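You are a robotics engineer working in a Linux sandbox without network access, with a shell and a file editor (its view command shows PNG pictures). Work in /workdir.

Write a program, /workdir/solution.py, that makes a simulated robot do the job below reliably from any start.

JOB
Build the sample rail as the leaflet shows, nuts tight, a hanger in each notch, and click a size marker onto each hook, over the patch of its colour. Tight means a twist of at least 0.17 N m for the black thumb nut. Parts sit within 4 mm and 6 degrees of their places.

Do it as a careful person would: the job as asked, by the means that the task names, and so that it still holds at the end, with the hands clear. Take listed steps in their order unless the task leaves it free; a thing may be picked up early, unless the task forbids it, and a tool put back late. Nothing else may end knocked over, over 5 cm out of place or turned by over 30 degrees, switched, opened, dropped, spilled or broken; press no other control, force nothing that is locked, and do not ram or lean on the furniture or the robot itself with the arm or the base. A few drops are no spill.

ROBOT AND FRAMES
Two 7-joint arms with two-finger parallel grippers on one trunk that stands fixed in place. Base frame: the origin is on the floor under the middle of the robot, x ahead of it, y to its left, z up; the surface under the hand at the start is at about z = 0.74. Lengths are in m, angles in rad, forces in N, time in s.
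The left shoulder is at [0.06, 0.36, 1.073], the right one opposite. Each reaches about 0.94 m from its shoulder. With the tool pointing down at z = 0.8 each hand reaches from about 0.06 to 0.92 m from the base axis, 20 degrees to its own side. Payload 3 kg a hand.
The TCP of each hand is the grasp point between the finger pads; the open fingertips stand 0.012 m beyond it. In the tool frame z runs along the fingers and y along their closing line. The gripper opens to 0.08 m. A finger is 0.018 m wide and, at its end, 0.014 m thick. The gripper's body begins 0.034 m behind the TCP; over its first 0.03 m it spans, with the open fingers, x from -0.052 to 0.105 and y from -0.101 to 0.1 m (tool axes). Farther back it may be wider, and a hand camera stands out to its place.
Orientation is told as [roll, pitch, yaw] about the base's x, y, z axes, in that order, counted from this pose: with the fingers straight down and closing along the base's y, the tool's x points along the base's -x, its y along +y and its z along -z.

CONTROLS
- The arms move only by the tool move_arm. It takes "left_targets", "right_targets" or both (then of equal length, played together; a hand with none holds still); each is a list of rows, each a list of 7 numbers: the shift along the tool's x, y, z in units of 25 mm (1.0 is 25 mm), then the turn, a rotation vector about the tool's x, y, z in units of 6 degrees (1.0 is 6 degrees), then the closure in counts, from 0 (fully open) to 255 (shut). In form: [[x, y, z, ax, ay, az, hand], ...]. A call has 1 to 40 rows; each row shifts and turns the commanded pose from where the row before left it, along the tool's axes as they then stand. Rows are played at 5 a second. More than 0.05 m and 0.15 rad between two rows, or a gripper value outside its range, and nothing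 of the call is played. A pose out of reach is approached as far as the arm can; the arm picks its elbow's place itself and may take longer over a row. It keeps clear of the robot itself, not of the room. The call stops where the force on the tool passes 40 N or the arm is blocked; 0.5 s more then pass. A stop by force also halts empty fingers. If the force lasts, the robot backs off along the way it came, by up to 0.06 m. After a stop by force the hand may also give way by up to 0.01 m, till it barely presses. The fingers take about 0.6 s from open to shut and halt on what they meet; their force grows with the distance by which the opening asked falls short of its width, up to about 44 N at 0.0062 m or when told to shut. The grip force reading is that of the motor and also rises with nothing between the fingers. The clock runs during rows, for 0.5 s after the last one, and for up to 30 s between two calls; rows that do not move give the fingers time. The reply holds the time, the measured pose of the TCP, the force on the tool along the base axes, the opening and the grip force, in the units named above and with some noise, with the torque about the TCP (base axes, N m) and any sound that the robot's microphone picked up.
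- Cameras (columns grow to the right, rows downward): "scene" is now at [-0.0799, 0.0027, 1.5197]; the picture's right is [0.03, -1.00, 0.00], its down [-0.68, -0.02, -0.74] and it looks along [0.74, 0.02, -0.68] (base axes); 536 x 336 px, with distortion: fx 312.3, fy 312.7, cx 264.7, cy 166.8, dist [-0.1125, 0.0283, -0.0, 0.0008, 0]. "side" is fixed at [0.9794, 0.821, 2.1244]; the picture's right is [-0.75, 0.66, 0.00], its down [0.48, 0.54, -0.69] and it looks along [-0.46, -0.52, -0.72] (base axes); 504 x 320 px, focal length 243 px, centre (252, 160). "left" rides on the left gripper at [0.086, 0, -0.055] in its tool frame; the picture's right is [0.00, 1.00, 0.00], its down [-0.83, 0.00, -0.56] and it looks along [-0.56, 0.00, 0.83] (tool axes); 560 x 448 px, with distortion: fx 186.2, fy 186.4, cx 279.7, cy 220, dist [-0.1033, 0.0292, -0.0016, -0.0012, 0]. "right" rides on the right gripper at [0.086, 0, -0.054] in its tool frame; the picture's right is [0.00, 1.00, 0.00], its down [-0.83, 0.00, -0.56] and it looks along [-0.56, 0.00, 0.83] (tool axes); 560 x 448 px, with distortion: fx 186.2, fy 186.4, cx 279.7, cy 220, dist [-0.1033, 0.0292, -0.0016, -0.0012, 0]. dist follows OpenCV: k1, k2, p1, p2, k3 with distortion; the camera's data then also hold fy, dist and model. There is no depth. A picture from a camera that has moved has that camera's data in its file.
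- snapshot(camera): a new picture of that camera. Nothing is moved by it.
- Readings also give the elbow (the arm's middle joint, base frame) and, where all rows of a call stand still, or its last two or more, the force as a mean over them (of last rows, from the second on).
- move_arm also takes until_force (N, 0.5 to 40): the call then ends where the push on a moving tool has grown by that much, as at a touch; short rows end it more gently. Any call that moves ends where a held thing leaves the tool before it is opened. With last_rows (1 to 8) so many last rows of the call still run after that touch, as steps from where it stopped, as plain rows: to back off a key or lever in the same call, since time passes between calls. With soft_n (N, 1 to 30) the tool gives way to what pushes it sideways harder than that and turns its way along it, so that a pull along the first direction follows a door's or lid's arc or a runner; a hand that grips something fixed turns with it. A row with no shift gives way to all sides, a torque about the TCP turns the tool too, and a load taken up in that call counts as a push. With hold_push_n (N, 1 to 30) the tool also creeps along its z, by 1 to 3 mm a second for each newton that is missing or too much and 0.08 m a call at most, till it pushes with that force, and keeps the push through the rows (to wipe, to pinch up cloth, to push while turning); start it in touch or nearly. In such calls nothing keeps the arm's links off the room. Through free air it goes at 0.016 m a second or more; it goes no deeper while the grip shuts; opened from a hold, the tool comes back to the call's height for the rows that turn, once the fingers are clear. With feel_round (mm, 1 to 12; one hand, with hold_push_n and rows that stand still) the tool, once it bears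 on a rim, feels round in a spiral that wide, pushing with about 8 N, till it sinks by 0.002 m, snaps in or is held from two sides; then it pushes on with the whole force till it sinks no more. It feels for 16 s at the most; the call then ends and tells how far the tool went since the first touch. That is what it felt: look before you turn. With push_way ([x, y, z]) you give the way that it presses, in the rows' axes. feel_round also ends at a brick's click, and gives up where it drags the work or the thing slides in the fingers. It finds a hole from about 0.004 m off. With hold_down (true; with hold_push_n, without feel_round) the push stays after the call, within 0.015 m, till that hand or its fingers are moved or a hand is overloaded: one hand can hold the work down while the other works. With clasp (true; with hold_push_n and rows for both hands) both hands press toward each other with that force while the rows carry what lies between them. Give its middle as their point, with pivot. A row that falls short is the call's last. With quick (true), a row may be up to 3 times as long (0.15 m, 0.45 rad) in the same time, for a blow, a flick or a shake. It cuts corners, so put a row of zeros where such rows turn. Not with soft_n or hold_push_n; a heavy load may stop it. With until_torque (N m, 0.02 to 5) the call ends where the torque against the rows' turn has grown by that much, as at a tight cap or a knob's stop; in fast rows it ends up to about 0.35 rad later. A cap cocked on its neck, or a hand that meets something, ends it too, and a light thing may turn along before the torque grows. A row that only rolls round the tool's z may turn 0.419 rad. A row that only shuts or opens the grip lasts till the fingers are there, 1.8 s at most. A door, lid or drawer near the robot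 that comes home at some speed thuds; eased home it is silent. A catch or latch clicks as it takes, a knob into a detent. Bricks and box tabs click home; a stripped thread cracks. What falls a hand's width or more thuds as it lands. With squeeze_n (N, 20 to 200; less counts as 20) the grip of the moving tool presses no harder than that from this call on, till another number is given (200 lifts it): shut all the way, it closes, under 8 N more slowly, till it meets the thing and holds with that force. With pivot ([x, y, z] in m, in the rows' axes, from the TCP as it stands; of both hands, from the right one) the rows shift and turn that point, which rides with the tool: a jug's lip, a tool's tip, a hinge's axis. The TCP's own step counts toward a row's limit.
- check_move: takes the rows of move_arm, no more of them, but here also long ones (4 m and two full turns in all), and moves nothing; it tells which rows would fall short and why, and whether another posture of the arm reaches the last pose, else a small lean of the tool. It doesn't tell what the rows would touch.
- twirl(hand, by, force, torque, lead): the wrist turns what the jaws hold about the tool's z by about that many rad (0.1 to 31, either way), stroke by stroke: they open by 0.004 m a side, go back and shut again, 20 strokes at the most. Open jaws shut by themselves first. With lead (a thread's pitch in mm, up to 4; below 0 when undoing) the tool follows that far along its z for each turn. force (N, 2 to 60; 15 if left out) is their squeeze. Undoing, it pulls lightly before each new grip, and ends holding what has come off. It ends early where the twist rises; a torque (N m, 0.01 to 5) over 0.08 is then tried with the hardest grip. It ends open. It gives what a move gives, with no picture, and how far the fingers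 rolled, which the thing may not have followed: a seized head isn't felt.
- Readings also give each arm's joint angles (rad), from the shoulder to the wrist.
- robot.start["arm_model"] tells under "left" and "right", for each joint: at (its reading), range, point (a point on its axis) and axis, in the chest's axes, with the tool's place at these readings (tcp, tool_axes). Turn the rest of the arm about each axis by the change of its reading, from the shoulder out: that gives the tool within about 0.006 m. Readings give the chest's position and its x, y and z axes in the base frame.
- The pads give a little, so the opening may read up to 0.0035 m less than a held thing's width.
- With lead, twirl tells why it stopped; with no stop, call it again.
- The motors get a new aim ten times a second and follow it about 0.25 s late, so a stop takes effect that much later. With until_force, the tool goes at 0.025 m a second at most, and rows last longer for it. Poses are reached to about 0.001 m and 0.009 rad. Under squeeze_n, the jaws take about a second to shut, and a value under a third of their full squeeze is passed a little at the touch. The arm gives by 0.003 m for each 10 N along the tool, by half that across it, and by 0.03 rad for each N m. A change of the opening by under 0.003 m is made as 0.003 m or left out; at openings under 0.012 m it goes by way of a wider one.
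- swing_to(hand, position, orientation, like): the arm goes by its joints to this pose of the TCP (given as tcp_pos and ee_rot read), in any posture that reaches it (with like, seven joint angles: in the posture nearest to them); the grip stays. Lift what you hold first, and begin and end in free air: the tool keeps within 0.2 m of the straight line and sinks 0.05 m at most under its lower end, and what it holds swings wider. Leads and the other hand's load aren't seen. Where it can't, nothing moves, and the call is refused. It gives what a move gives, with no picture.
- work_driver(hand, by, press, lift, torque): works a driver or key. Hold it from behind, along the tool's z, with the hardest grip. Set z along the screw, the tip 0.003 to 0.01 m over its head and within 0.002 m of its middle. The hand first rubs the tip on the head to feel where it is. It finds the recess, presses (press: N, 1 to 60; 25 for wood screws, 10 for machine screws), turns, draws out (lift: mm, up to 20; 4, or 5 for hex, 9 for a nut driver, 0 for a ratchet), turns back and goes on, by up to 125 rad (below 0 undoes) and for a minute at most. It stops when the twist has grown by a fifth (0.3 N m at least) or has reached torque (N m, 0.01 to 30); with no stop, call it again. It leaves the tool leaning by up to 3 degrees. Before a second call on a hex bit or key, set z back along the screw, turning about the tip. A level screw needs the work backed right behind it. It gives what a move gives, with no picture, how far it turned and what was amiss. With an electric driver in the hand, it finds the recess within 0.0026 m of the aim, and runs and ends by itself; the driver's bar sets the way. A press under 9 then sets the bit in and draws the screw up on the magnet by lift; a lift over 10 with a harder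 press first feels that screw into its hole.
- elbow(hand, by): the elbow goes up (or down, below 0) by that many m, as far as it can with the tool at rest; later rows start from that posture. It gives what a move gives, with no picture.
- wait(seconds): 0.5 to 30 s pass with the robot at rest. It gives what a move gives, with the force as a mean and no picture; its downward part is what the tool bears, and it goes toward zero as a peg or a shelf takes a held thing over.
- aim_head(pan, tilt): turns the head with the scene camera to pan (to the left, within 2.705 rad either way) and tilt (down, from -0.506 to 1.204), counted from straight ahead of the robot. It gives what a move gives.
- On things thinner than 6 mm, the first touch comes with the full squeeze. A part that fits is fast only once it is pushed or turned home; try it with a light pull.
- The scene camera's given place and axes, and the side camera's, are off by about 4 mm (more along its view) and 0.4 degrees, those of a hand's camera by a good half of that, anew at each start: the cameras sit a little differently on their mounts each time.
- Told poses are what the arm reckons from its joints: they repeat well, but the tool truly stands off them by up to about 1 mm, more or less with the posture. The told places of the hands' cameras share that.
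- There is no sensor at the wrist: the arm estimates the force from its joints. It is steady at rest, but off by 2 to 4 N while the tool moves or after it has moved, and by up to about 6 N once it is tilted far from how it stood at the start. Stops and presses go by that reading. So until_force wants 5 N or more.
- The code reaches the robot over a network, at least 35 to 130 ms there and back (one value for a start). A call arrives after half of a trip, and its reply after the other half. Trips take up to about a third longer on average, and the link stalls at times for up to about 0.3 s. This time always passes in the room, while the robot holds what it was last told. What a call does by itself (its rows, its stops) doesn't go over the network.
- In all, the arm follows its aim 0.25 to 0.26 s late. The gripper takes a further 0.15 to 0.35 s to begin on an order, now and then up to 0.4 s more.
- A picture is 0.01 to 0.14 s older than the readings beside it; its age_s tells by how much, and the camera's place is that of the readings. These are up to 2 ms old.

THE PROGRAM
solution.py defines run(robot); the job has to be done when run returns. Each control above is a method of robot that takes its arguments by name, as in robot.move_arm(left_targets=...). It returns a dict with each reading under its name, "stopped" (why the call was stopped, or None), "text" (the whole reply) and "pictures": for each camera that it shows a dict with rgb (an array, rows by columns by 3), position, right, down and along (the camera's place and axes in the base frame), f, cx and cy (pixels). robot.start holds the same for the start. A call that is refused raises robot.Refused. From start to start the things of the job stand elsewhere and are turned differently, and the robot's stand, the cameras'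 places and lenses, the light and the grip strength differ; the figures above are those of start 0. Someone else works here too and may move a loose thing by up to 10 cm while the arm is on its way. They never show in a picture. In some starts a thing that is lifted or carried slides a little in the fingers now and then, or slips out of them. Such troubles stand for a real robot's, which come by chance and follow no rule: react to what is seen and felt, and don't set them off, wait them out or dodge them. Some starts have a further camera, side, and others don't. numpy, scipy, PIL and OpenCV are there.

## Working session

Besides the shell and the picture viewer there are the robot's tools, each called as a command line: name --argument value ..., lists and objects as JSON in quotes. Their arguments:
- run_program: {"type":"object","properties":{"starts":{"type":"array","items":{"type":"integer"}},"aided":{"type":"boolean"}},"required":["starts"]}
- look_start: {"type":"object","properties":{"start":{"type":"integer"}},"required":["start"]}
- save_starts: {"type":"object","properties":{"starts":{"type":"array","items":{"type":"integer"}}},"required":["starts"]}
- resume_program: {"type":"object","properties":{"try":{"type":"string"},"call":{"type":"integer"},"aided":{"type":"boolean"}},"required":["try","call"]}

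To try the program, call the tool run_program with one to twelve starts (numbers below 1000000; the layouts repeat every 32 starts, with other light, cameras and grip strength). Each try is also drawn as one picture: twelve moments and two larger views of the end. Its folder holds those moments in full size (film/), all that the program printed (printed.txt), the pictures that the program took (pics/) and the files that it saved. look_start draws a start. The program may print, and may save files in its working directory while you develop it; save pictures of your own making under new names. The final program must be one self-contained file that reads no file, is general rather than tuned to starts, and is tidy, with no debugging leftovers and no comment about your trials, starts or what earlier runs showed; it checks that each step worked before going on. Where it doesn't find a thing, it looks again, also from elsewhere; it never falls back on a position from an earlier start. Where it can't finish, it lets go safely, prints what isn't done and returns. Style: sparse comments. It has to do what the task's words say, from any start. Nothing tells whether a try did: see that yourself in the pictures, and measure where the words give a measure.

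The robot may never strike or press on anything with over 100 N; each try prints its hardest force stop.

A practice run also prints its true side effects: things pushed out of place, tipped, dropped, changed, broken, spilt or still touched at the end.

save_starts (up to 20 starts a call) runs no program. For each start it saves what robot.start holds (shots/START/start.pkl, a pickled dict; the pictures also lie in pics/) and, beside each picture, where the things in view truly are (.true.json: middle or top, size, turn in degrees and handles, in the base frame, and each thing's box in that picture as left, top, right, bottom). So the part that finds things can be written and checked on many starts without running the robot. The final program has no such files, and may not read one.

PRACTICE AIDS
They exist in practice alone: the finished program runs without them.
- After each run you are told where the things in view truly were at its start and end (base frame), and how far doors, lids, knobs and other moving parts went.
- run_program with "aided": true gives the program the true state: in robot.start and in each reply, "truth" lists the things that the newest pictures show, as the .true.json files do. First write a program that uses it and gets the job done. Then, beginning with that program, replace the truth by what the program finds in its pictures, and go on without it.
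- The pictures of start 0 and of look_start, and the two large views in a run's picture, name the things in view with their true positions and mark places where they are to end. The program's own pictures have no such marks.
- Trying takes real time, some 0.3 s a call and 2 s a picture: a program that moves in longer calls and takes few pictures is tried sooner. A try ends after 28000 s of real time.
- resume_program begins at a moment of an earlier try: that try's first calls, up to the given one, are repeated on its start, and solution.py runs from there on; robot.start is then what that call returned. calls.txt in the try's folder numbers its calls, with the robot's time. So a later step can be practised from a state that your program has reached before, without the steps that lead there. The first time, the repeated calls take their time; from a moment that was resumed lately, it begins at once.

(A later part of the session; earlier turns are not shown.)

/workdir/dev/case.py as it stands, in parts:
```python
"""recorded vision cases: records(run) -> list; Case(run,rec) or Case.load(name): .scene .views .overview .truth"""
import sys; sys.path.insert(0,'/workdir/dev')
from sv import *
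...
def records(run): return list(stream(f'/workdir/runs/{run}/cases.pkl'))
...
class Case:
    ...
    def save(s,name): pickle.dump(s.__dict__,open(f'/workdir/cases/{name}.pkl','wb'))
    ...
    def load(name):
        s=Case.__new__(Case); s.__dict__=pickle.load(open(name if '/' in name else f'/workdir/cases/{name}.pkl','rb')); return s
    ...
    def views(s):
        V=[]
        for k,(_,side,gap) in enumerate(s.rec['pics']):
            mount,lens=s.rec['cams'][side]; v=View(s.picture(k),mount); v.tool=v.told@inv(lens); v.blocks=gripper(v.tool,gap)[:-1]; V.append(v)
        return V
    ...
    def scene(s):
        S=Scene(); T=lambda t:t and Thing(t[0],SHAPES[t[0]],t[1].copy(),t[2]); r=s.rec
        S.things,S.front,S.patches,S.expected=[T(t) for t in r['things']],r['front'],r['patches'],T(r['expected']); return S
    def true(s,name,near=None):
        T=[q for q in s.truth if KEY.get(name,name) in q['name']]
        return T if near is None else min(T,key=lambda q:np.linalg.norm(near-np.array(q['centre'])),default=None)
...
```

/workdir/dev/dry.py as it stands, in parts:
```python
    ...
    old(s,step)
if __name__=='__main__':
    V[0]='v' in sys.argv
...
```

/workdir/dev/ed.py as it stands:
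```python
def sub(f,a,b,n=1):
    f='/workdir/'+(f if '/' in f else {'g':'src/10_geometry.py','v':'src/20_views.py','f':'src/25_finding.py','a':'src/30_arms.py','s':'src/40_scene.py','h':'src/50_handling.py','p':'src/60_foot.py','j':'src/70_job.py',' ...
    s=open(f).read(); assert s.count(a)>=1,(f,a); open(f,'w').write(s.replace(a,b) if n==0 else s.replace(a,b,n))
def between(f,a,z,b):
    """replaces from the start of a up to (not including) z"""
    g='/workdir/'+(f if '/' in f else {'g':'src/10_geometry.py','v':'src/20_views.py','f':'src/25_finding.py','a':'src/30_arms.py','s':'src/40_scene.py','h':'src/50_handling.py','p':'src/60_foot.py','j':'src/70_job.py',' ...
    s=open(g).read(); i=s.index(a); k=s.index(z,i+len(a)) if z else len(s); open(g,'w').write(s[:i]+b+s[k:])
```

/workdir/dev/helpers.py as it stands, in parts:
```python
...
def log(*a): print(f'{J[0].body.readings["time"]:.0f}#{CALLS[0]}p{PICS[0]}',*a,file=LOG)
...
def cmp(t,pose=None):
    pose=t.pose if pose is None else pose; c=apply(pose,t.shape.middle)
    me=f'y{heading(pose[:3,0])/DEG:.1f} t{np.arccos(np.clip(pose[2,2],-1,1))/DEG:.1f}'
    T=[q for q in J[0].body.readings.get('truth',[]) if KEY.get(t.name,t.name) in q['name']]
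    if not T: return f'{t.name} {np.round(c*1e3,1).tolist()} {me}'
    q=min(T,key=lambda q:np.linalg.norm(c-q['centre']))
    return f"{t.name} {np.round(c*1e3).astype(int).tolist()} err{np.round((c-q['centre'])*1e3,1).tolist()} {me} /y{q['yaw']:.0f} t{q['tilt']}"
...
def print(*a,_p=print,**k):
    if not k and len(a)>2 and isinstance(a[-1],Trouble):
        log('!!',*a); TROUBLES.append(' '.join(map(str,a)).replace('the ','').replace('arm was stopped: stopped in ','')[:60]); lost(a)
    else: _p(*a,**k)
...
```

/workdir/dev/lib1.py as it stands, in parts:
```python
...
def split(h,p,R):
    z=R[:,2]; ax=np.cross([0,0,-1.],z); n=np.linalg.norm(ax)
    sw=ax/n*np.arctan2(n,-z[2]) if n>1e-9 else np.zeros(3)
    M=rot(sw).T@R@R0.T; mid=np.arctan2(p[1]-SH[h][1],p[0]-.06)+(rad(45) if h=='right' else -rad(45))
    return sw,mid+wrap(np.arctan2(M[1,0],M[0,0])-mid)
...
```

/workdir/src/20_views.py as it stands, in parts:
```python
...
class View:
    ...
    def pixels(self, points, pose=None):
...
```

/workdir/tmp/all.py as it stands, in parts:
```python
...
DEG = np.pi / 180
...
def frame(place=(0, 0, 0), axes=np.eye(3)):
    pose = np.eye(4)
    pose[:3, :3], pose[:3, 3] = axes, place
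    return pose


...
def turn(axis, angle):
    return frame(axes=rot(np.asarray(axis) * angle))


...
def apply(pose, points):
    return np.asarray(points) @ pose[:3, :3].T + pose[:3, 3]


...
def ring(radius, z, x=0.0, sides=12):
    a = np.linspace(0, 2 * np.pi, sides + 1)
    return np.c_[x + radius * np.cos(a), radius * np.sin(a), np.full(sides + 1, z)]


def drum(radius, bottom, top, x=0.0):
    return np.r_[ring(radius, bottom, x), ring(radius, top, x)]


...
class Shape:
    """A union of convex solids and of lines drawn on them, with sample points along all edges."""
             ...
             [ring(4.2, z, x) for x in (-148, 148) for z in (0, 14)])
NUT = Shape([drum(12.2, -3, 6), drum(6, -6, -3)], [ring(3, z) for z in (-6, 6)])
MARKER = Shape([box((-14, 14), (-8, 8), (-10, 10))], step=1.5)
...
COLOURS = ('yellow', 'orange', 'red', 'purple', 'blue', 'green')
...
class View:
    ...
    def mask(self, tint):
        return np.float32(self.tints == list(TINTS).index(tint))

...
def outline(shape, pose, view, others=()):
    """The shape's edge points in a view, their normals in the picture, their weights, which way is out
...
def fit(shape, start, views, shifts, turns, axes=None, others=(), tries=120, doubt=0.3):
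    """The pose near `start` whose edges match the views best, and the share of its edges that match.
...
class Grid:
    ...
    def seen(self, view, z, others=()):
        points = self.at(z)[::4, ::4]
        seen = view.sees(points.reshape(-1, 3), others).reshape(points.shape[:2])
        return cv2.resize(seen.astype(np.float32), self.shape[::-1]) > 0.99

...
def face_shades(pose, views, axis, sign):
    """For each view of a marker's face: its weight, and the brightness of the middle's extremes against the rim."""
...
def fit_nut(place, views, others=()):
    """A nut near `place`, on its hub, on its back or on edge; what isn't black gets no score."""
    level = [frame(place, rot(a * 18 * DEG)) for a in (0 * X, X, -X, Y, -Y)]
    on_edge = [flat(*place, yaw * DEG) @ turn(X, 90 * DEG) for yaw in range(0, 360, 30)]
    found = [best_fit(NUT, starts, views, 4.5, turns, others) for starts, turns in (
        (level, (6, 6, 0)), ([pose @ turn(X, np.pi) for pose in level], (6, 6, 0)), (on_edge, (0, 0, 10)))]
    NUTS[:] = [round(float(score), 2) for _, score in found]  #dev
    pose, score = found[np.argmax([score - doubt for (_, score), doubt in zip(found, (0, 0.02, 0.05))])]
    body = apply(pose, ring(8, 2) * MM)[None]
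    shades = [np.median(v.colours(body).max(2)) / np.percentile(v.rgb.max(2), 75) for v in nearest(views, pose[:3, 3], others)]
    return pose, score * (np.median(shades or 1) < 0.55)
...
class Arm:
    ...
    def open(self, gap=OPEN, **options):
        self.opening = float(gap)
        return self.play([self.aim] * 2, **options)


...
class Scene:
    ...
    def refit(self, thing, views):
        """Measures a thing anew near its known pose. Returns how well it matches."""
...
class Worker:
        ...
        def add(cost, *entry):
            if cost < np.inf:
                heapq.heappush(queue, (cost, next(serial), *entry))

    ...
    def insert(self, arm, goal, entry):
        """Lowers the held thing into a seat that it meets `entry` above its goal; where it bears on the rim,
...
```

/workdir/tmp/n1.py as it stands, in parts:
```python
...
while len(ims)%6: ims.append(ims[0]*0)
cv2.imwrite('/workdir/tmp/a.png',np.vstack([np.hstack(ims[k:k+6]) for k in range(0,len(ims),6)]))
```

```bash
cd /workdir; cat > dev/show.py <<'EOF'
"""show.py RUN:PIC ... : the close case whose last picture is PIC, cropped round its thing (raw, brightened)"""
import sys; sys.path.insert(0,'/workdir/dev')
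from case import *
def find(spec,kind=('refit','refine')):
    run,p,*nm=spec.split(':'); run=run if 'start' in run else sorted(glob.glob(f'/workdir/runs/*_start{run}'))[-1].split('/')[-1]
    return next(Case(run,r) for r in records(run) if r['kind'] in kind and r['last']==int(p) and (not nm or r['things'][r['index']][0]==nm[0]))
def crop(v,c,r,size=260,gamma=.6):
    uv=v.pixels(c); k=v.focal[0]*r/np.linalg.norm(c-v.eye)
    M=np.array([[2*k/size,0,uv[0]-k],[0,2*k/size,uv[1]-k]]); im=cv2.warpAffine(np.float32(v.rgb),M,(size,size),flags=cv2.INTER_CUBIC|cv2.WARP_INVERSE_MAP)
    return np.uint8(255*(im.clip(0,255)/255)**gamma)[:,:,::-1].copy()
def sheet(ims,cols=6):
    while len(ims)%cols: ims.append(ims[0]*0)
    cv2.imwrite('/workdir/tmp/a.png',np.vstack([np.hstack(ims[k:k+cols]) for k in range(0,len(ims),cols)]))
if __name__=='__main__':
    ims=[]
    for spec in sys.argv[1:]:
        c=find(spec); t=c.scene().things[c.rec['index']]
        for v in c.views: ims.append(crop(v,t.centre,1.5*t.shape.radius)); cv2.putText(ims[-1],spec,(3,14),0,.5,(0,255,255))
    sheet(ims,min(6,len(ims)))
EOF
python dev/show.py 324:63 324:73; cat src/20_views.py
```

```text
# ---------------------------------------------------------------- pictures

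COLOURS = ('yellow', 'orange', 'red', 'purple', 'blue', 'green')
# log(red / green) and log(blue / green)
TINTS = dict(yellow=(0.18, -0.95), orange=(0.5, -0.62), red=(1.0, -0.1), purple=(0.32, 0.55), blue=(-0.47, 0.47),
             green=(-0.63, -0.5), wood=(0.19, -0.32), grey=(0.0, 0.0))
FATTENING = 0.4
FAT = [0]  #dev


class View:
    """A picture with its camera. `blocks` lists (shape, pose) of what rides in front of the lens."""

    def __init__(self, picture, mount=np.eye(4), blocks=()):
        u, _, v = np.linalg.svd(np.array([picture['right'], picture['down'], picture['along']], float).T)
        self.told = frame(picture['position'], u @ v)
        self.pose = self.told @ mount
        self.focal = np.array([picture['f'], picture.get('fy', picture['f'])], float)
        self.centre = np.array([picture['cx'], picture['cy']]) - 0.5
        self.lens = np.array(picture.get('dist', np.zeros(5)), float)
        self.rgb = np.asarray(picture['rgb'], np.float32)
        self.size = np.array(self.rgb.shape[1::-1])
        self.blocks = list(blocks)
        smooth, level = (cv2.GaussianBlur(self.rgb, (0, 0), blur) for blur in (0.6, 4))
        self.slopes = [cv2.Scharr(smooth, cv2.CV_32F, *d) / (32 * (level + 20)) for d in ((1, 0), (0, 1))]
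        self.grain = max(3 * np.median(np.linalg.norm(self.slopes[0], axis=2)), 0.02)
        tint = np.log((smooth[..., ::2] + 8) / (smooth[..., 1:2] + 8))
        tint -= np.median(tint[np.linalg.norm(tint, axis=2) < 0.2], axis=0)
        self.tints = np.linalg.norm(tint[:, :, None] - np.float32(list(TINTS.values())), axis=3).argmin(2)

    @property
    def eye(self):
        return self.pose[:3, 3]

    def pixels(self, points, pose=None):
        q = apply(inv(self.pose if pose is None else pose), points)
        x, y = np.moveaxis(np.clip(q[..., :2] / np.maximum(q[..., 2:], 1e-4), -3, 3), -1, 0)
        k1, k2, p1, p2, k3 = self.lens
        r = x * x + y * y
        radial = 1 + r * (k1 + r * (k2 + r * k3))
        return np.stack([x * radial + 2 * p1 * x * y + p2 * (r + 2 * x * x),
                         y * radial + p1 * (r + 2 * y * y) + 2 * p2 * x * y], -1) * self.focal + self.centre

    def sees(self, points, others=()):
        uv = self.pixels(points)
        seen = (uv > 3).all(1) & (uv < self.size - 4).all(1) & (apply(inv(self.pose), points)[:, 2] > 0.01)
        for shape, pose in [*self.blocks, *others]:
            back = inv(pose)
            seen[seen] = ~shape.hides(apply(back, points[seen]), apply(back, self.eye), 0.7 * MM)
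        return seen

    def read(self, image, uv):
        uv = uv.astype(np.float32)
        return cv2.remap(image, uv[..., 0], uv[..., 1], cv2.INTER_LINEAR, borderMode=cv2.BORDER_REPLICATE)

    def colours(self, points):
        return self.read(self.rgb, self.pixels(points))

    def mask(self, tint):
        return np.float32(self.tints == list(TINTS).index(tint))

    def covered(self, pieces):
        image = np.zeros(self.rgb.shape[:2], np.uint8)
        for shape, pose in pieces:
            for solid in shape.solids:
                uv = self.pixels(apply(pose, (solid[:, None] + solid).reshape(-1, 3) / 2))
                cv2.fillConvexPoly(image, cv2.convexHull(uv.astype(np.int32)), 1)
        return cv2.dilate(image, np.ones((5, 5))) > 0

    def white_bars(self):
        shade = cv2.GaussianBlur(self.rgb.min(2), (0, 0), 0.7)
        shade /= np.median(shade)
        return np.clip(cv2.morphologyEx(shade, cv2.MORPH_TOPHAT, np.ones((13, 13))) / 0.25, 0, 1) * np.clip((shade - 0.8) / 0.4, 0, 1)

    def edges(self, uv, normals, reach):
        """Offsets and strengths (0 to 1) of the clearest edges along each normal."""
        offsets = np.arange(-reach - 1, reach + 1.1, 0.5)
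        line = uv[:, None] + offsets[None, :, None] * normals[:, None]
        gx, gy = (self.read(s, line) for s in self.slopes)
        nx, ny = normals[:, 0, None, None], normals[:, 1, None, None]
        rise = np.linalg.norm(gx * nx + gy * ny, axis=2)
        clear = np.maximum(rise - np.linalg.norm(gy * nx - gx * ny, axis=2), 0)[:, 2:-2]
        before, here, after = rise[:, :-4], rise[:, 2:-2], rise[:, 4:]
        peak = (here >= rise[:, 1:-3]) & (here > rise[:, 3:-1]) & (here > (before + after) / 2)
        exact = offsets[2:-2] + np.clip((after - before) / (2 * (2 * here - before - after) + 1e-9), -0.6, 0.6)
        strength = peak * clear ** 2 / (clear ** 2 + 2 * self.grain ** 2)
        best = np.argsort(-strength, axis=1)[:, :8]
        return np.take_along_axis(exact, best, 1), np.take_along_axis(strength, best, 1)


def outline(shape, pose, view, others=()):
    """The shape's edge points in a view, their normals in the picture, their weights, which way is out
    (0 for an inner edge), and which are not hidden."""
    eye = apply(inv(pose), view.eye)
    facing = (shape.normals * unit(eye - shape.points)[:, None]).sum(2) >= 0
    rim = facing[:, 0] != facing[:, 1]
    keep = rim | (facing.all(1) & shape.sharp)
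    keep[keep] = ~shape.hides(shape.points[keep], eye, -0.05 * MM)
    keep[keep] = view.sees(apply(pose, shape.points[keep]))
    points = shape.points[keep]
    step, out = (view.pixels(apply(pose, points + way / 2)) - view.pixels(apply(pose, points - way / 2))
                 for way in (shape.tangents[keep], shape.normals[keep].sum(1) * MM))
    normals, weights = unit(step) @ [[0, 1], [-1, 0]], np.minimum(np.linalg.norm(step, axis=1) / 3, 1.5)
    return points, normals, weights, rim[keep] * np.sign((out * normals).sum(1)), view.sees(apply(pose, points), others)


def fit(shape, start, views, shifts, turns, axes=None, others=(), tries=120, doubt=0.3):
    """The pose near `start` whose edges match the views best, and the share of its edges that match.

    shifts (mm) and turns (degrees) tell how far off `start` may be, along and about `axes`
    (by default the base axes, at the shape's middle). A seventh unknown is how much a picture fattens the shape.
    Edges that the others hide count against the match with the weight `doubt`.
    """
    axes = frame(apply(start, shape.middle)) if axes is None else axes
    spread = np.r_[np.broadcast_to(shifts, 3) * MM, np.broadcast_to(turns, 3) * DEG, 0]
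    random = np.random.default_rng(0)
    state, score = np.zeros(7), 0.0

    def posed(d):
        return axes @ frame(d[:3] * spread[:3], rot(d[3:6] * spread[3:6])) @ inv(axes) @ start

    for scatter, count in ((1.0, tries), (0.25, tries // 4), (0.0, 1), (0.0, 1)):
        poses = [posed(state + 0.01 * d) for d in np.r_[np.zeros((1, 7)), np.eye(6, 7)]]
        found, total = [], 5
        for view in views:
            *parts, free = outline(shape, poses[0], view, others)
            total += parts[2] @ np.where(free, 1, doubt)
            stride = 1 + free.sum() // 400 if scatter else 1
            points, normals, weights, out = (part[free][::stride] for part in parts)
            if len(points):
                uv = np.array([view.pixels(apply(p, points)) for p in poses])
                rates = ((uv[1:] - uv[0]) * normals).sum(2).T / 0.01
                reach = int(np.clip(2.5 * scatter * np.percentile(np.linalg.norm(rates, axis=1), 90), 4, 50))
                found.append((np.c_[rates, FATTENING * out], weights * stride, *view.edges(uv[0], normals, reach)))
        if not found:
            return start, 0.0
        rates, weights, offsets, strengths = (np.concatenate(a).astype(np.float32) for a in zip(*found))
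        steps = random.uniform(-1.7, 1.7, (count, 7)) * scatter * (spread > 0)
        steps[0] = 0
        widest = np.clip(0.3 * scatter * np.median(np.linalg.norm(rates, axis=1)), 1.0, 5.0)
        outer = (rates[:, :, None] * rates[:, None, :]).reshape(-1, 49)
        for blur in np.geomspace(widest, 0.7, 9):
            miss = offsets - (steps.astype(np.float32) @ rates.T)[:, :, None]
            match = strengths * np.exp(miss * miss * np.float32(-0.5 / blur ** 2))
            share = match * (weights / (match.sum(2) + 0.15))[:, :, None] * np.float32(0.25 / blur ** 2)
            normal = (share.sum(2) @ outer).reshape(-1, 7, 7) + np.eye(7)
            steps = np.linalg.solve(normal, ((share * offsets).sum(2) @ rates - state)[:, :, None])[:, :, 0]
        miss = offsets - (steps @ rates.T)[:, :, None]
        scores = (strengths * np.exp(-0.5 * miss ** 2)).max(2) @ weights / total
        best = np.argmax(scores - 0.005 * ((state + steps) ** 2).sum(1))
        state, score = np.r_[(state + steps[best])[:6], 0], scores[best]
        FAT[0] = steps[best][6] * FATTENING  #dev
    return posed(state), score
```

View /workdir/tmp/a.png

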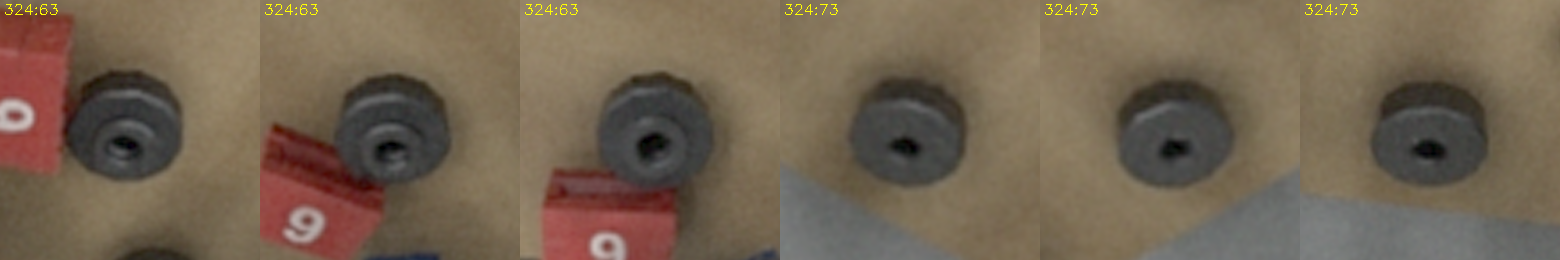

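```bash
cd /workdir; python - <<'EOF'
import glob,re,numpy as np
R=[]
for f in sorted(glob.glob('runs/037*/log.txt')):
    for l in open(f):
        m=re.search(r'p(\d+) +refit \d s(\S+) \[(\S+), (\S+), (\S+)\] nut (\[.*?\]) err(\[.*?\]) y\S+ t(\S+) /y\S+ t(\d+)',l)
        if m: R.append((round(float(m[3])-float(m[4]),2),f[14:17],*m.groups()))
R.sort(); print(len(R)); [print(*r) for r in R[:22]]; print([r[0] for r in R[22:]])
EOF
```

```text
43
-0.03 335 111 0.00 0.27 0.3 0.32 [705, 48, 757] [18.3, -11.1, -4.3] 2.1 90
-0.02 335 102 0.00 0.3 0.32 0.3 [706, 48, 756] [18.9, -10.6, -5.3] 2.4 90
-0.01 330 92 0.00 0.07 0.08 0.08 [844, -391, 754] [-49.3, -64.2, 0.0] 0.0 0
0.0 342 80 0.00 0.14 0.14 0.17 [836, -251, 754] [-47.9, -55.0, -0.4] 1.2 0
0.04 324 62 0.49 0.65 0.61 0.37 [828, -365, 754] [-1.5, 1.0, 0.0] 0.0 180
0.12 345 84 0.53 0.49 0.37 0.28 [667, -145, 756] [-0.2, 0.4, 1.0] 0.0 0
0.13 340 84 0.00 0.27 0.14 0.12 [875, -192, 754] [52.7, 58.3, 0.0] 0.0 0
0.13 345 93 0.51 0.47 0.34 0.29 [667, -145, 756] [-0.1, 0.1, 1.0] 0.0 0
0.17 321 52 0.78 0.79 0.62 0.43 [861, -296, 754] [-0.4, -0.0, 0.0] 0.0 0
0.17 330 101 0.77 0.81 0.64 0.44 [892, -327, 754] [-0.6, -0.3, 0.0] 0.0 0
0.18 321 73 0.78 0.81 0.63 0.43 [876, -369, 754] [-0.2, -0.1, 0.0] 0.0 0
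0.18 328 53 0.79 0.81 0.63 0.45 [864, -249, 754] [-1.1, -1.0, 0.0] 0.0 0
0.18 328 63 0.78 0.79 0.61 0.45 [864, -303, 754] [-1.1, -0.9, 0.0] 0.0 0
0.18 340 74 0.64 0.71 0.53 0.43 [875, -192, 754] [-0.3, -0.7, 0.0] 0.0 0
0.18 342 89 0.79 0.83 0.65 0.43 [884, -196, 754] [0.3, -0.1, 0.0] 0.0 0
0.18 347 54 0.79 0.77 0.59 0.44 [874, -394, 748] [-0.8, -0.1, -0.3] 20.0 20
0.19 324 51 0.75 0.74 0.55 0.38 [830, -488, 748] [-0.2, 1.2, -0.3] 20.2 21
0.19 324 62 0.74 0.78 0.59 0.48 [866, -332, 754] [-0.9, 1.1, 0.0] 0.0 0
0.19 328 53 0.75 0.8 0.61 0.43 [863, -303, 754] [-1.6, -0.9, 0.0] 0.0 0
0.19 331 82 0.75 0.79 0.6 0.44 [707, -219, 746] [-0.1, -0.6, 0.0] 0.0 0
0.19 335 75 0.80 0.82 0.63 0.47 [894, -254, 754] [-1.0, -0.3, 0.0] 0.0 0
0.19 339 53 0.80 0.84 0.65 0.45 [870, -347, 754] [0.4, 0.7, 0.0] 0.0 0
[0.19, 0.19, 0.2, 0.2, 0.2, 0.2, 0.2, 0.21, 0.21, 0.21, 0.21, 0.21, 0.21, 0.21, 0.21, 0.22, 0.22, 0.22, 0.23, 0.23, 0.23]
```

```bash
cd /workdir; cat > tmp/n1.py <<'EOF'
import sys; sys.path.insert(0,'/workdir/dev')
from show import *
c=find('324:63'); c.save('324_flipnut'); S=c.scene(); t=S.things[c.rec['index']]; u=find('324:73'); tu=u.scene().things[u.rec['index']]
for hub in (6,6.5,7,7.5):
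  for hole in (3,4,4.5):
    for h in(-3,-2):
        N=Shape([drum(12.2,h,6),drum(hub,-6,h)],[ring(3,6),ring(hole,-6)])
        r=[round(float(fit(N,frame(x.centre)@turn(X,a),cc.views[:2],3,(3,3,0))[1]),2) for cc,x in((c,t),(u,tu)) for a in(0,np.pi)]
        print(hub,hole,h,r)
EOF
python tmp/n1.py
```

```text
6 3 -3 [0.7, 0.66, 0.8, 0.6]
6 3 -2 [0.7, 0.66, 0.83, 0.64]
6 4 -3 [0.7, 0.66, 0.8, 0.61]
6 4 -2 [0.7, 0.66, 0.83, 0.62]
6 4.5 -3 [0.7, 0.66, 0.8, 0.61]
6 4.5 -2 [0.7, 0.65, 0.83, 0.62]
6.5 3 -3 [0.7, 0.69, 0.8, 0.6]
6.5 3 -2 [0.7, 0.68, 0.83, 0.64]
6.5 4 -3 [0.7, 0.68, 0.8, 0.59]
6.5 4 -2 [0.7, 0.68, 0.83, 0.62]
6.5 4.5 -3 [0.7, 0.66, 0.8, 0.59]
6.5 4.5 -2 [0.7, 0.66, 0.83, 0.61]
7 3 -3 [0.7, 0.68, 0.8, 0.61]
7 3 -2 [0.7, 0.68, 0.83, 0.64]
7 4 -3 [0.7, 0.67, 0.8, 0.58]
7 4 -2 [0.7, 0.68, 0.83, 0.61]
7 4.5 -3 [0.7, 0.66, 0.8, 0.57]
7 4.5 -2 [0.7, 0.66, 0.83, 0.61]
7.5 3 -3 [0.7, 0.64, 0.8, 0.62]
7.5 3 -2 [0.7, 0.67, 0.83, 0.63]
7.5 4 -3 [0.7, 0.64, 0.8, 0.59]
7.5 4 -2 [0.7, 0.67, 0.83, 0.61]
7.5 4.5 -3 [0.7, 0.63, 0.8, 0.56]
7.5 4.5 -2 [0.7, 0.66, 0.83, 0.61]
```

```bash
cd /workdir; cat > tmp/e.py <<'EOF'
import sys; sys.path.insert(0,'/workdir/dev')
from ed import *
sub('g',"NUT = Shape([drum(12.2, -3, 6), drum(6, -6, -3)], [ring(3, z) for z in (-6, 6)])","NUT = Shape([drum(12.2, -3, 6), drum(6.7, -6, -3)], [ring(3, 6), ring(4, -6)])")
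sub('f',"found[np.argmax([score - doubt for (_, score), doubt in zip(found, (0, 0.02, 0.05))])]","found[np.argmax([score * weight for (_, score), weight in zip(found, (1, 1.16, 0.95))])]")
EOF
python tmp/e.py; awk -F'#' '$1>=2560 && $1<=2900' runs/037_start330/log.txt | cut -c1-175 | grep -v 'swing\|survey\|stopped in row' | head -70
```

```text
2562#1249p274   refine 3 s0.78 c0.9 orange [680, -449, 758] err[-0.5, 0.4, 0.0] y-157.8 t0.0 /y-158 t0
2566#1252p274   grasp gap15.3 40.2 r[680, -448, 763] lean[0, 0] spin23
2567#1253p274   picked [-0. -1. -0.] [0. 0. 0.] tilt0 -> r[663, 0, 944] lean[0, 0] spin5 cpu1.0
2573#1256p275   hold [0.76 0.7 ] gap15.3 d[0.0, 0.0, 0.0][0.0, 0.0, 0.0] orange [661, 0, 974] err[-0.4, 0.1, 0.3] y-174.7 t0.2 /y-175 t0 | before [-0.4, 0.1, 0.3]
2573#1256p275   refine 3 s0.68  hanger [663, 0, 872] err[-0.4, 0.2, -0.5] y4.6 t0.2 /y4 t0
2579#1261p275   insert [0. 0.] [0.  0.4 2. ] [-1.8 -2.7  9.9] [ 0.04 -0.15 -0.08]
2582#1264p275    ['heard: snap'] [[-3.2, -3.3, 18.0]]
2582#1265p275   press 19 [0.2 0.3 0.9] [-2.7 -4.7 11.4] heard: snap
2587#1269p276   refine 1 s0.62 c0.9 orange [664, 1, 939] err[1.0, -0.4, -1.4] y5.9 t0.4 /y-175 t0
2588#1270p276 == marker 0 cpu636 [-0.4, 0.3]
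2599#1276p278   refit 2 s0.74 c0.1 yellow [643, -493, 754] err[-0.3, -0.5, 0.0] y118.4 t100.1 /y117 t81
2603#1279p279   refit 3 s0.77 c0.2 yellow [643, -493, 754] err[-0.3, -0.6, 0.0] y118.2 t99.9 /y117 t81
2612#1283p279   elbow {'hand': 'right', 'by': 0.028219558093411035} None
2613#1285p280   refine 4 s0.78 c0.2 yellow [643, -493, 754] err[-0.3, -0.6, -0.0] y118.1 t99.8 /y117 t81
2617#1288p280   grasp gap28.2 39.8 r[642, -495, 767] lean[22, -22] spin26
2618#1289p280   picked [1. 0. 0.] [0. 0. 2.] tilt-30 -> r[633, -455, 766] lean[1, 45] spin-2 cpu1.3
2622#1292p281   hold [0.41 0.41] gap27.9 d[0.0, 0.0, 0.0][0.0, 0.0, 0.0] yellow [621, -454, 792] err[0.5, -0.3, 0.5] y88.3 t25.8 /y82 t155 | before [0.5, -0.3, 0.5]
2639#1306p283   refit 2 s0.66 c0.2 yellow [626, -455, 759] err[0.1, 0.0, 0.9] y-97.5 t12.6 /y82 t180
2642#1309p284   refit 3 s0.69 c0.1 yellow [626, -455, 759] err[0.1, 0.0, 0.8] y-97.6 t12.1 /y82 t180
2654#1315p286   refit 2 s0.62  hanger [663, 40, 872] err[0.4, -0.4, -0.5] y-2.4 t0.1 /y-3 t0
2662#1319p287   refine 4 s0.68 c0.1 yellow [626, -455, 759] err[0.2, 0.0, 0.6] y-97.6 t12.6 /y82 t180
2667#1322p287   grasp gap27.7 40.0 r[626, -455, 765] lean[1, 10] spin-8
2668#1323p287   picked [-1. -0. -0.] [0. 0. 0.] tilt10 -> r[663, 38, 946] lean[3, 0] spin88 cpu1.1
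2674#1326p288   hold [0.74 0.68] gap27.7 d[0.0, 0.0, 0.0][0.0, 0.0, 0.0] yellow [663, 40, 973] err[-0.1, 1.0, 1.1] y-2.6 t0.1 /y177 t168 | before [-0.1, 1.0, 1.1]
2674#1326p288   refine 3 s0.59  hanger [664, 40, 872] err[0.5, -0.2, -0.5] y-2.3 t0.3 /y-3 t0
2678#1330p289   hold [0.8  0.73] gap27.7 d[0.0, 0.0, 0.0][0.0, 0.0, 0.0] yellow [664, 39, 952] err[-0.1, 0.3, 0.2] y-2.1 t0.1 /y178 t168 | before [-0.1, 0.3, 0.2]
2684#1336p290   hold [0.79 0.7 ] gap27.7 d[0.0, 0.0, 0.0][0.0, 0.0, 0.0] yellow [664, 41, 952] err[0.0, 0.5, 0.7] y-2.6 t0.1 /y177 t168 | before [0.0, 0.5, 0.7]
2690#1343p291   hold [0.79 0.73] gap27.7 d[0.0, 0.0, 0.0][0.0, 0.0, 0.0] yellow [664, 37, 952] err[-0.3, 0.3, 0.8] y-2.6 t0.1 /y177 t168 | before [-0.3, 0.3, 0.8]
2696#1350p292   hold [0.8  0.73] gap27.7 d[0.0, 0.0, 0.0][0.0, 0.0, 0.0] yellow [661, 40, 951] err[0.0, 0.9, 0.4] y-2.2 t0.3 /y177 t167 | before [0.0, 0.9, 0.4]
2702#1357p293   hold [0.79 0.72] gap27.7 d[0.0, 0.0, 0.0][0.0, 0.0, 0.0] yellow [666, 39, 952] err[-0.2, 0.0, 0.1] y-2.2 t0.4 /y178 t168 | before [-0.2, 0.0, 0.1]
2707#1364p294   hold [0.79 0.74] gap27.7 d[0.0, 0.0, 0.0][0.0, 0.0, 0.0] yellow [664, 44, 951] err[0.5, 0.7, 0.3] y-2.4 t0.3 /y177 t168 | before [0.5, 0.7, 0.3]
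2714#1371p295   hold [0.77 0.7 ] gap27.7 d[0.0, 0.0, 0.0][0.0, 0.0, 0.0] yellow [664, 36, 952] err[0.5, 0.8, 0.8] y-2.4 t0.3 /y177 t168 | before [0.5, 0.8, 0.8]
2719#1377p296   hold [0.73 0.72] gap27.7 d[0.0, 0.0, 0.0][0.0, 0.0, 0.0] yellow [662, 42, 951] err[0.3, 0.6, 0.4] y-2.6 t0.3 /y177 t167 | before [0.3, 0.6, 0.4]
2725#1384p297   hold [0.79 0.72] gap27.7 d[0.0, 0.0, 0.0][0.0, 0.0, 0.0] yellow [666, 38, 952] err[0.1, 0.7, 1.1] y-2.6 t0.2 /y177 t167 | before [0.1, 0.7, 1.1]
2731#1391p298   hold [0.79 0.73] gap27.7 d[0.0, 0.0, 0.0][0.0, 0.0, 0.0] yellow [665, 41, 952] err[0.4, 1.0, 0.7] y-2.4 t0.3 /y177 t167 | before [0.4, 1.0, 0.7]
2734#1395p299   hold [0.79 0.72] gap27.7 d[0.0, 0.0, 0.0][0.0, 0.0, 0.0] yellow [662, 38, 952] err[-0.0, 0.8, 0.5] y-2.4 t0.3 /y177 t167 | before [-0.0, 0.8, 0.5]
2734#1395p299 !! marker 0 - the yellow does not go into its seat
2743#1400p300   hold [0.78 0.73] gap27.7 d[0.0, 0.0, 0.0][0.0, 0.0, 0.0] yellow [625, -455, 789] err[0.1, -0.3, 0.4] y-97.7 t12.7 /y82 t180 | before [0.1, -0.3, 0.4]
2777#1423p305 == marker 0 cpu655 [-0.4, -0.2]
2786#1429p307   refit 2 s0.66 c0.5 yellow [626, -455, 759] err[-0.4, -0.0, 0.9] y-97.0 t12.8 /y82 t180
2798#1435p309   refit 2 s0.65  hanger [664, 41, 872] err[-0.1, -0.2, -0.5] y-2.2 t0.5 /y-3 t0
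2807#1439p310   refine 3 s0.67 c0.5 yellow [626, -455, 759] err[-0.3, 0.0, 0.8] y-97.2 t13.0 /y82 t180
2811#1442p310   grasp gap27.7 39.9 r[626, -455, 766] lean[1, 10] spin-7
2812#1443p310   picked [-1. -0. -0.] [0. 0. 0.] tilt10 -> r[664, 39, 946] lean[3, 0] spin88 cpu1.2
2819#1446p311   hold [0.74 0.69] gap27.7 d[0.0, 0.0, 0.0][0.0, 0.0, 0.0] yellow [664, 41, 976] err[-0.2, 0.5, 0.8] y-2.4 t0.4 /y178 t167 | before [-0.2, 0.5, 0.8]
2819#1446p311   refine 3 s0.60  hanger [664, 41, 872] err[0.0, -0.1, -0.5] y-2.2 t0.5 /y-3 t0
2823#1451p312   hold [0.77 0.69] gap27.7 d[0.0, 0.0, 0.0][0.0, 0.0, 0.0] yellow [664, 40, 952] err[0.2, 0.2, 0.7] y-2.4 t0.1 /y178 t167 | before [0.2, 0.2, 0.7]
2829#1458p313   hold [0.77 0.68] gap27.7 d[0.0, 0.0, 0.0][0.0, 0.0, 0.0] yellow [664, 42, 951] err[-0.1, 0.3, 0.9] y-1.9 t0.3 /y178 t167 | before [-0.1, 0.3, 0.9]
2834#1464p314   hold [0.78 0.7 ] gap27.7 d[0.0, 0.0, 0.0][0.0, 0.0, 0.0] yellow [664, 39, 951] err[-0.1, 0.6, 1.1] y-2.0 t0.2 /y178 t167 | before [-0.1, 0.6, 1.1]
2840#1471p315   hold [0.79 0.7 ] gap27.7 d[0.0, 0.0, 0.0][0.0, 0.0, 0.0] yellow [662, 40, 951] err[0.1, -0.1, 0.5] y-2.0 t0.2 /y178 t167 | before [0.1, -0.1, 0.5]
2846#1478p316   hold [0.77 0.69] gap27.7 d[0.0, 0.0, 0.0][0.0, 0.0, 0.0] yellow [666, 40, 951] err[0.5, 0.5, 1.4] y-2.4 t0.4 /y178 t167 | before [0.5, 0.5, 1.4]
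2852#1485p317   hold [0.78 0.7 ] gap27.7 d[0.0, 0.0, 0.0][0.0, 0.0, 0.0] yellow [665, 44, 951] err[-0.2, 0.5, 0.4] y-2.4 t0.2 /y178 t167 | before [-0.2, 0.5, 0.4]
2858#1492p318   hold [0.76 0.69] gap27.7 d[0.0, 0.0, 0.0][0.0, 0.0, 0.0] yellow [664, 36, 952] err[0.3, 0.1, 0.7] y-2.4 t0.2 /y178 t167 | before [0.3, 0.1, 0.7]
2864#1499p319   hold [0.73 0.7 ] gap27.7 d[0.0, 0.0, 0.0][0.0, 0.0, 0.0] yellow [663, 43, 952] err[-0.4, -0.3, 0.8] y-2.6 t0.1 /y177 t167 | before [-0.4, -0.3, 0.8]
2870#1506p320   hold [0.78 0.69] gap27.7 d[0.0, 0.0, 0.0][0.0, 0.0, 0.0] yellow [666, 39, 952] err[-0.0, 0.1, 0.6] y-2.0 t0.3 /y178 t167 | before [-0.0, 0.1, 0.6]
2875#1512p321   hold [0.75 0.68] gap27.7 d[0.0, 0.0, 0.0][0.0, 0.0, 0.0] yellow [667, 42, 952] err[0.6, -0.0, 1.0] y-2.0 t0.3 /y178 t167 | before [0.6, -0.0, 1.0]
2880#1518p322   hold [0.79 0.71] gap27.7 d[0.0, 0.0, 0.0][0.0, 0.0, 0.0] yellow [662, 38, 951] err[0.3, 0.1, 1.4] y-2.1 t0.2 /y178 t167 | before [0.3, 0.1, 1.4]
2880#1518p322 !! marker 0 - the yellow does not go into its seat
2889#1523p323   hold [0.79 0.69] gap27.7 d[-1.2, -0.0, 1.0][0.0, -1.9, -0.0] yellow [626, -454, 787] err[1.6, -0.4, -0.8] y-97.2 t11.4 /y83 t180 | before [0.6, -0.3, 0.4]
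```

```bash
cd /workdir; python dev/show.py 330:280 330:287 330:310; awk -F'#' '$1>=1300 && $1<=2400' runs/037_start339/log.txt | grep 'yellow' | cut -c1-150 | grep -v 'swing\|survey\|stopped in row\|hold' | head -40
```

```text
1307#522p114   DROP yellow from [703.7, -315.8, 758.0] [-0.0, -0.0, -145.5] at [692.4, -284.9, 964.4] [6.6, 3.7, -120.3] truth [([716, -237, 748], 5.0
1346#543p121   refit 2 s0.75 c0.0 yellow [717, -236, 748] err[1.0, 0.5, 0.0] y-175.3 t90.0 /y5 t90
1356#547p122   refit 3 s0.69 c0.1 yellow [716, -236, 748] err[0.2, 0.7, 0.0] y-175.4 t90.0 /y5 t90
1377#550p123   refine 4 s0.69 c0.1 yellow [716, -237, 748] err[0.2, 0.4, 0.0] y-175.3 t90.0 /y5 t90
1401#568p126   refit 2 s0.77 c0.1 yellow [784, -449, 756] err[0.8, 0.1, 0.0] y-175.4 t90.0 /y5 t90
1404#570p127   refit 3 s0.77 c0.3 yellow [784, -449, 756] err[0.8, -0.0, 0.0] y-175.7 t90.0 /y5 t90
1413#575p128   refine 4 s0.79 c0.3 yellow [784, -449, 756] err[0.7, -0.1, 0.0] y-175.7 t90.0 /y5 t90
1439#593p131   refit 2 s0.63 c0.9 yellow [709, -315, 758] err[0.0, 0.1, 0.0] y-176.1 t180.0 /y4 t180
1454#596p132   refine 3 s0.67 c0.9 yellow [709, -315, 758] err[0.2, 0.2, 0.0] y-176.2 t180.0 /y4 t180
1487#616p135   refit 2 s0.73 c0.2 yellow [706, -319, 762] err[0.3, -0.2, 0.0] y-171.6 t90.0 /y-13 t90
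1490#618p136   refit 3 s0.45 c1.2 yellow [704, -316, 767] err[-2.4, 2.7, 4.6] y128.5 t0.9 /y-13 t90
1506#625p139   refine 4 s0.46 c1.2 yellow [704, -316, 767] err[-1.9, 2.7, 4.6] y127.7 t1.6 /y-13 t90
1573#703p151 !! marker 0 - the yellow does not go into its seat
2161#1055p235   refit 2 s0.70 c0.1 yellow [708, -320, 762] err[0.1, 0.6, 0.0] y106.3 t90.0 /y-39 t90
2163#1057p236   refit 3 s0.71 c0.5 yellow [708, -321, 762] err[0.2, 0.4, 0.0] y101.1 t90.0 /y-39 t90
2176#1060p237   refine 4 s0.74 c0.5 yellow [708, -321, 762] err[0.3, 0.3, 0.0] y100.9 t90.0 /y-39 t90
2198#1077p240   refit 2 s0.73 c0.2 yellow [708, -398, 762] err[0.7, 0.1, 0.0] y15.4 t90.0 /y-16 t90
2201#1079p241   refit 3 s0.48 c1.9 yellow [704, -397, 766] err[-3.2, 0.6, 4.3] y174.0 t4.8 /y-16 t90
2218#1086p244   refine 4 s0.50 c1.9 yellow [704, -397, 766] err[-3.3, 0.5, 4.4] y174.1 t4.8 /y-16 t90
2287#1169p256 !! marker 0 - the yellow does not go into its seat
2330#1195p264   refit 2 s0.66 c0.2 yellow [705, -398, 762] err[0.5, 0.1, 0.0] y-22.0 t90.0 /y-15 t90
2332#1197p265   refit 3 s0.72 c0.7 yellow [705, -398, 762] err[0.5, 0.1, 0.0] y160.0 t90.0 /y-15 t90
2338#1200p266   refine 4 s0.73 c0.7 yellow [705, -398, 762] err[0.5, 0.1, 0.0] y160.0 t90.0 /y-15 t90
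2348#1207p267   DROP yellow from [704.5, -397.9, 762.0] [-173.9, 90.0, 0.0] at [704.9, -393.6, 790.1] [-24.9, 46.7, 117.0] truth [([703, -380, 762], -
2384#1228p274   refit 2 s0.77 c0.1 yellow [704, -380, 762] err[0.9, -0.0, 0.0] y127.0 t90.0 /y-41 t90
2386#1230p275   refit 3 s0.54 c1.1 yellow [703, -379, 766] err[-0.1, 1.1, 3.7] y140.9 t63.9 /y-41 t90
2395#1233p276   refine 4 s0.58 c1.1 yellow [704, -380, 764] err[1.1, 0.3, 2.2] y142.0 t63.6 /y-41 t90
```

View /workdir/tmp/a.png

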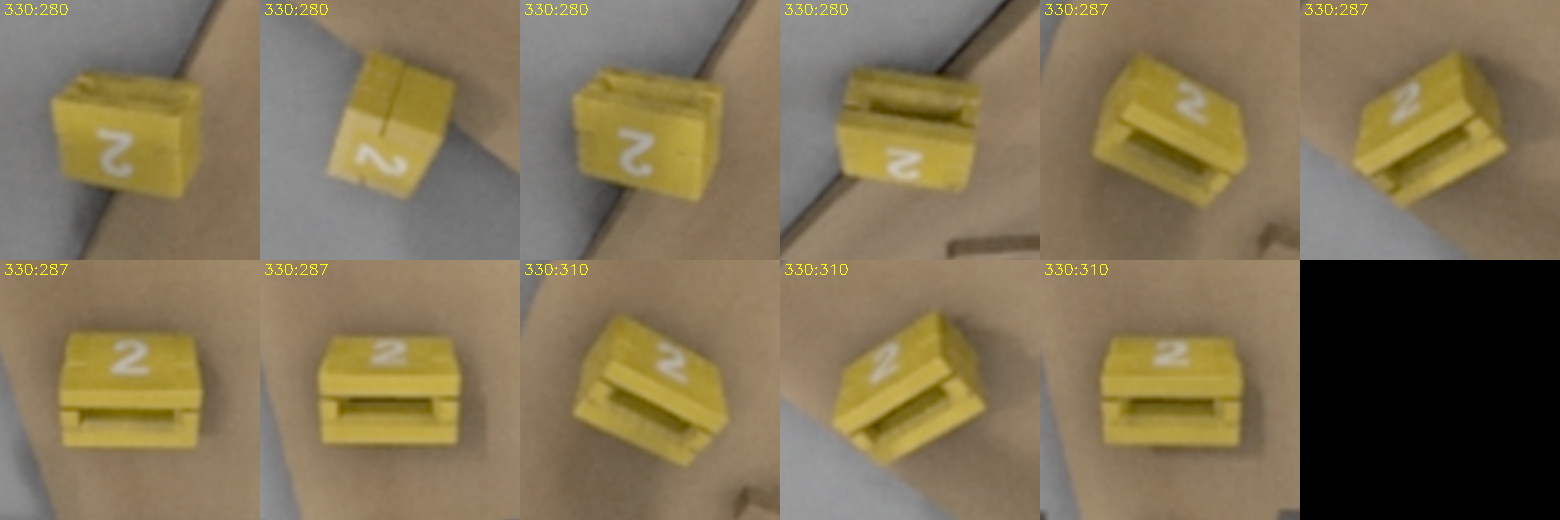

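```bash
cd /workdir; mkdir -p cases/mk; cat > tmp/mk0.py <<'EOF'
import sys; sys.path.insert(0,'/workdir/dev')
from show import *
n=0
for d in sorted(glob.glob(f'/workdir/runs/{sys.argv[1]}_*')):
    run=d.split('/')[-1]; seen=set()
    for r in records(run):
        if r['kind']=='refit' and r['last'] not in seen:
            seen.add(r['last']); t=r['things'][r['index']]
            if t[0] in COLOURS and not t[2]: Case(run,r).save(f"mk/{run[9:]}_{r['last']:03d}"); n+=1
print(n)
EOF
python tmp/mk0.py 037; cat > dev/mk.py <<'EOF'
"""mk.py [names]: marker benchmark; results to tmp/mk.pkl"""
import os; os.environ['OMP_NUM_THREADS']=os.environ['OPENBLAS_NUM_THREADS']='1'
import sys; sys.path.insert(0,'/workdir/dev')
from show import *
import multiprocessing as mp
def one(f):
    cv2.setNumThreads(1); c=Case.load(f); S=c.scene(); t=S.things[c.rec['index']]; t0=time.process_time(); s=S.refit(t,c.views); q=c.true(t.name,t.centre)
    F=[(sign,*x) for sign in(-1,1) for x in face_shades(t.pose,c.views,2,sign)]
    return dict(n=f.split('/')[-1][:-4],name=t.name,s=s,c=t.certainty,pose=t.pose,q=q,F=F,txt=c.cmp(t),cpu=time.process_time()-t0,nv=len(c.views))
if __name__=='__main__':
    fs=[f for f in sorted(glob.glob('/workdir/cases/mk/*.pkl')) if not sys.argv[1:] or any(a in f for a in sys.argv[1:])]
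    R=mp.Pool(2).map(one,fs,1)
    if not sys.argv[1:]: pickle.dump(R,open('/workdir/tmp/mk.pkl','wb'))
    E=[]
    for r in R:
        q=r['q']; t=np.arccos(np.clip(r['pose'][2,2],-1,1))/DEG; e=np.linalg.norm(r['pose'][:3,3]-q['centre'])*1e3 if q else 0
        if q and r['s']>.33: E.append(e)
        if sys.argv[1:] or r['s']<.55 or (q and (abs(t-q['tilt'])>5 or e>2.5)): print(r['n'],r['nv'],f"s{r['s']:.2f} c{r['c']:.1f}",r['txt'])
    print(len(R),'err',np.round(np.percentile(E,[50,90]),2),'s',np.round(np.percentile([r['s'] for r in R],[10,50]),2),'cpu',np.mean([r['cpu'] for r in R]).round(1))
EOF
python dev/mk.py; python - <<'EOF'
import pickle,numpy as np
R=pickle.load(open('/workdir/tmp/mk.pkl','rb'))
for c in('yellow', 'orange', 'red', 'purple', 'blue', 'green'):
  for lo,hi in((0,.25),(.25,9)):
    d=[f[2] for r in R if r['name']==c and r['s']>.55 for f in r['F'] if lo<f[1]<=hi]; print(c,lo,np.histogram(d,np.r_[0,np.arange(.5,1.01,.05),9])[0])
EOF
```

```text
272
328_159 2 s0.44 c0.0 yellow [712, -54, 758] y69 t99 err[-84.6, 281.5, 2.4] /y-104 t90
328_160 3 s0.48 c0.0 yellow [713, -54, 758] y87 t107 err[-83.8, 280.7, 2.4] /y-104 t90
328_167 2 s0.43 c0.0 yellow [712, -54, 758] y64 t98 err[-84.5, 281.3, 2.4] /y-104 t90
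328_168 3 s0.44 c0.0 yellow [715, -54, 756] y56 t101 err[-82.3, 281.3, 0.4] /y-104 t90
328_175 2 s0.63 c0.2 orange [582, -378, 755] y122 t79 err[-2.6, -1.1, 0.9] /y123 t69
328_176 3 s0.58 c0.1 orange [582, -377, 757] y131 t71 err[-3.4, -0.2, 3.0] /y123 t69
328_187 2 s0.80 c0.2 red [765, -396, 753] y81 t88 err[-0.5, -0.4, -0.4] /y82 t93
330_256 2 s0.77 c0.1 orange [577, -382, 753] y134 t101 err[-0.7, -0.4, -0.3] /y135 t78
330_257 3 s0.77 c0.3 orange [577, -382, 753] y135 t101 err[-0.6, -0.3, -0.2] /y135 t78
330_261 2 s0.49 c0.0 orange [688, -459, 761] y-128 t153 err[-1.2, 1.4, 2.6] /y-131 t180
330_262 3 s0.55 c0.0 orange [688, -459, 760] y52 t156 err[-0.8, 1.1, 2.2] /y-131 t180
330_278 2 s0.74 c0.1 yellow [643, -493, 754] y118 t100 err[-0.3, -0.5, 0.0] /y117 t81
330_279 3 s0.77 c0.2 yellow [643, -493, 754] y118 t100 err[-0.3, -0.6, 0.0] /y117 t81
330_283 2 s0.66 c0.2 yellow [626, -455, 759] y-97 t13 err[0.1, 0.0, 0.9] /y82 t180
330_284 3 s0.69 c0.1 yellow [626, -455, 759] y-98 t12 err[0.1, 0.0, 0.8] /y82 t180
330_307 2 s0.66 c0.5 yellow [626, -455, 759] y-97 t13 err[-0.4, -0.0, 0.9] /y82 t180
330_330 2 s0.66 c0.5 yellow [624, -456, 759] y-97 t13 err[0.5, -0.8, 0.6] /y82 t180
339_136 3 s0.45 c1.2 yellow [704, -316, 767] y129 t1 err[-2.4, 2.7, 4.6] /y-13 t90
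339_241 3 s0.48 c1.9 yellow [704, -397, 766] y174 t5 err[-3.2, 0.6, 4.3] /y-16 t90
339_275 3 s0.54 c1.1 yellow [703, -379, 766] y141 t64 err[-0.1, 1.1, 3.7] /y-41 t90
340_155 2 s0.55 c0.1 red [866, -293, 756] y115 t90 err[-0.4, -0.8, 0.0] /y-65 t90
340_165 2 s0.49 c0.2 red [805, -286, 756] y115 t90 err[-0.3, -0.3, 0.0] /y-65 t90
340_166 3 s0.53 c0.1 red [805, -287, 756] y115 t90 err[-0.4, -0.7, 0.0] /y-65 t90
350_148 2 s0.44 c0.8 orange [711, -362, 760] y-130 t62 err[-1.5, -0.3, 2.3] /y46 t0
350_169 2 s0.41 c0.8 orange [697, -323, 760] y-135 t62 err[-0.8, -0.9, 2.3] /y44 t0
272 err [0.74 1.54] s [0.61 0.74] cpu 0.5
yellow 0 [ 0  0  0  0  0  0  3  7 10  9  3  0]
yellow 0.25 [ 5  1  0  1  1  1  5  4  2 11 20  1]
orange 0 [1 1 0 0 2 4 3 4 4 6 1 1]
orange 0.25 [ 7  1  0  1  1  0  3  4  7 12 10  0]
red 0 [0 0 0 3 1 1 7 1 4 6 5 5]
red 0.25 [ 4  1  0  0  1  1  2  5  2  9 15  1]
purple 0 [2 2 1 3 0 2 4 3 1 1 0 2]
purple 0.25 [ 7  2  1  0  0  0  1  2  6  6 16  4]
blue 0 [ 5  0  0  2  3  0  6  7 10  2  1  0]
blue 0.25 [ 9  3  1  1  1  4  4  2  5  8 16  1]
green 0 [14  0  0  4  0  0 10  6  6  3  1  2]
green 0.25 [ 7  2  0  1  1  1  2  2  2 12 13  0]
```

```bash
cd /workdir; cat > dev/mkshow.py <<'EOF'
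import sys; sys.path.insert(0,'/workdir/dev')
from show import *
ims=[]
for n in sys.argv[1:]:
    c=Case.load(f'/workdir/cases/mk/{n}.pkl'); S=c.scene(); t=S.things[c.rec['index']]; S.refit(t,c.views)
    for v in c.views[-2:]:
        im=crop(v,t.centre,.03,gamma=.8); k=v.focal[0]*.03/np.linalg.norm(t.centre-v.eye); to=lambda uv:(uv-v.pixels(t.centre)+k)*130/k
        for cn in cv2.findContours(np.uint8(v.mask(t.name)),cv2.RETR_LIST,cv2.CHAIN_APPROX_NONE)[0]: cv2.polylines(im,[np.int32(to(cn[:,0]))],True,(255,0,0))
        for p in to(v.pixels(apply(t.pose,outline(MARKER,t.pose,v)[0]))): cv2.circle(im,tuple(np.int32(p)),1,(0,255,0),-1)
        cv2.putText(im,n,(3,14),0,.5,(0,255,255)); ims.append(im)
sheet(ims)
EOF
python dev/mkshow.py 350_148 330_261 339_136 330_283 328_175 340_165 328_160 339_275 350_169
```

```text
(no output)
```

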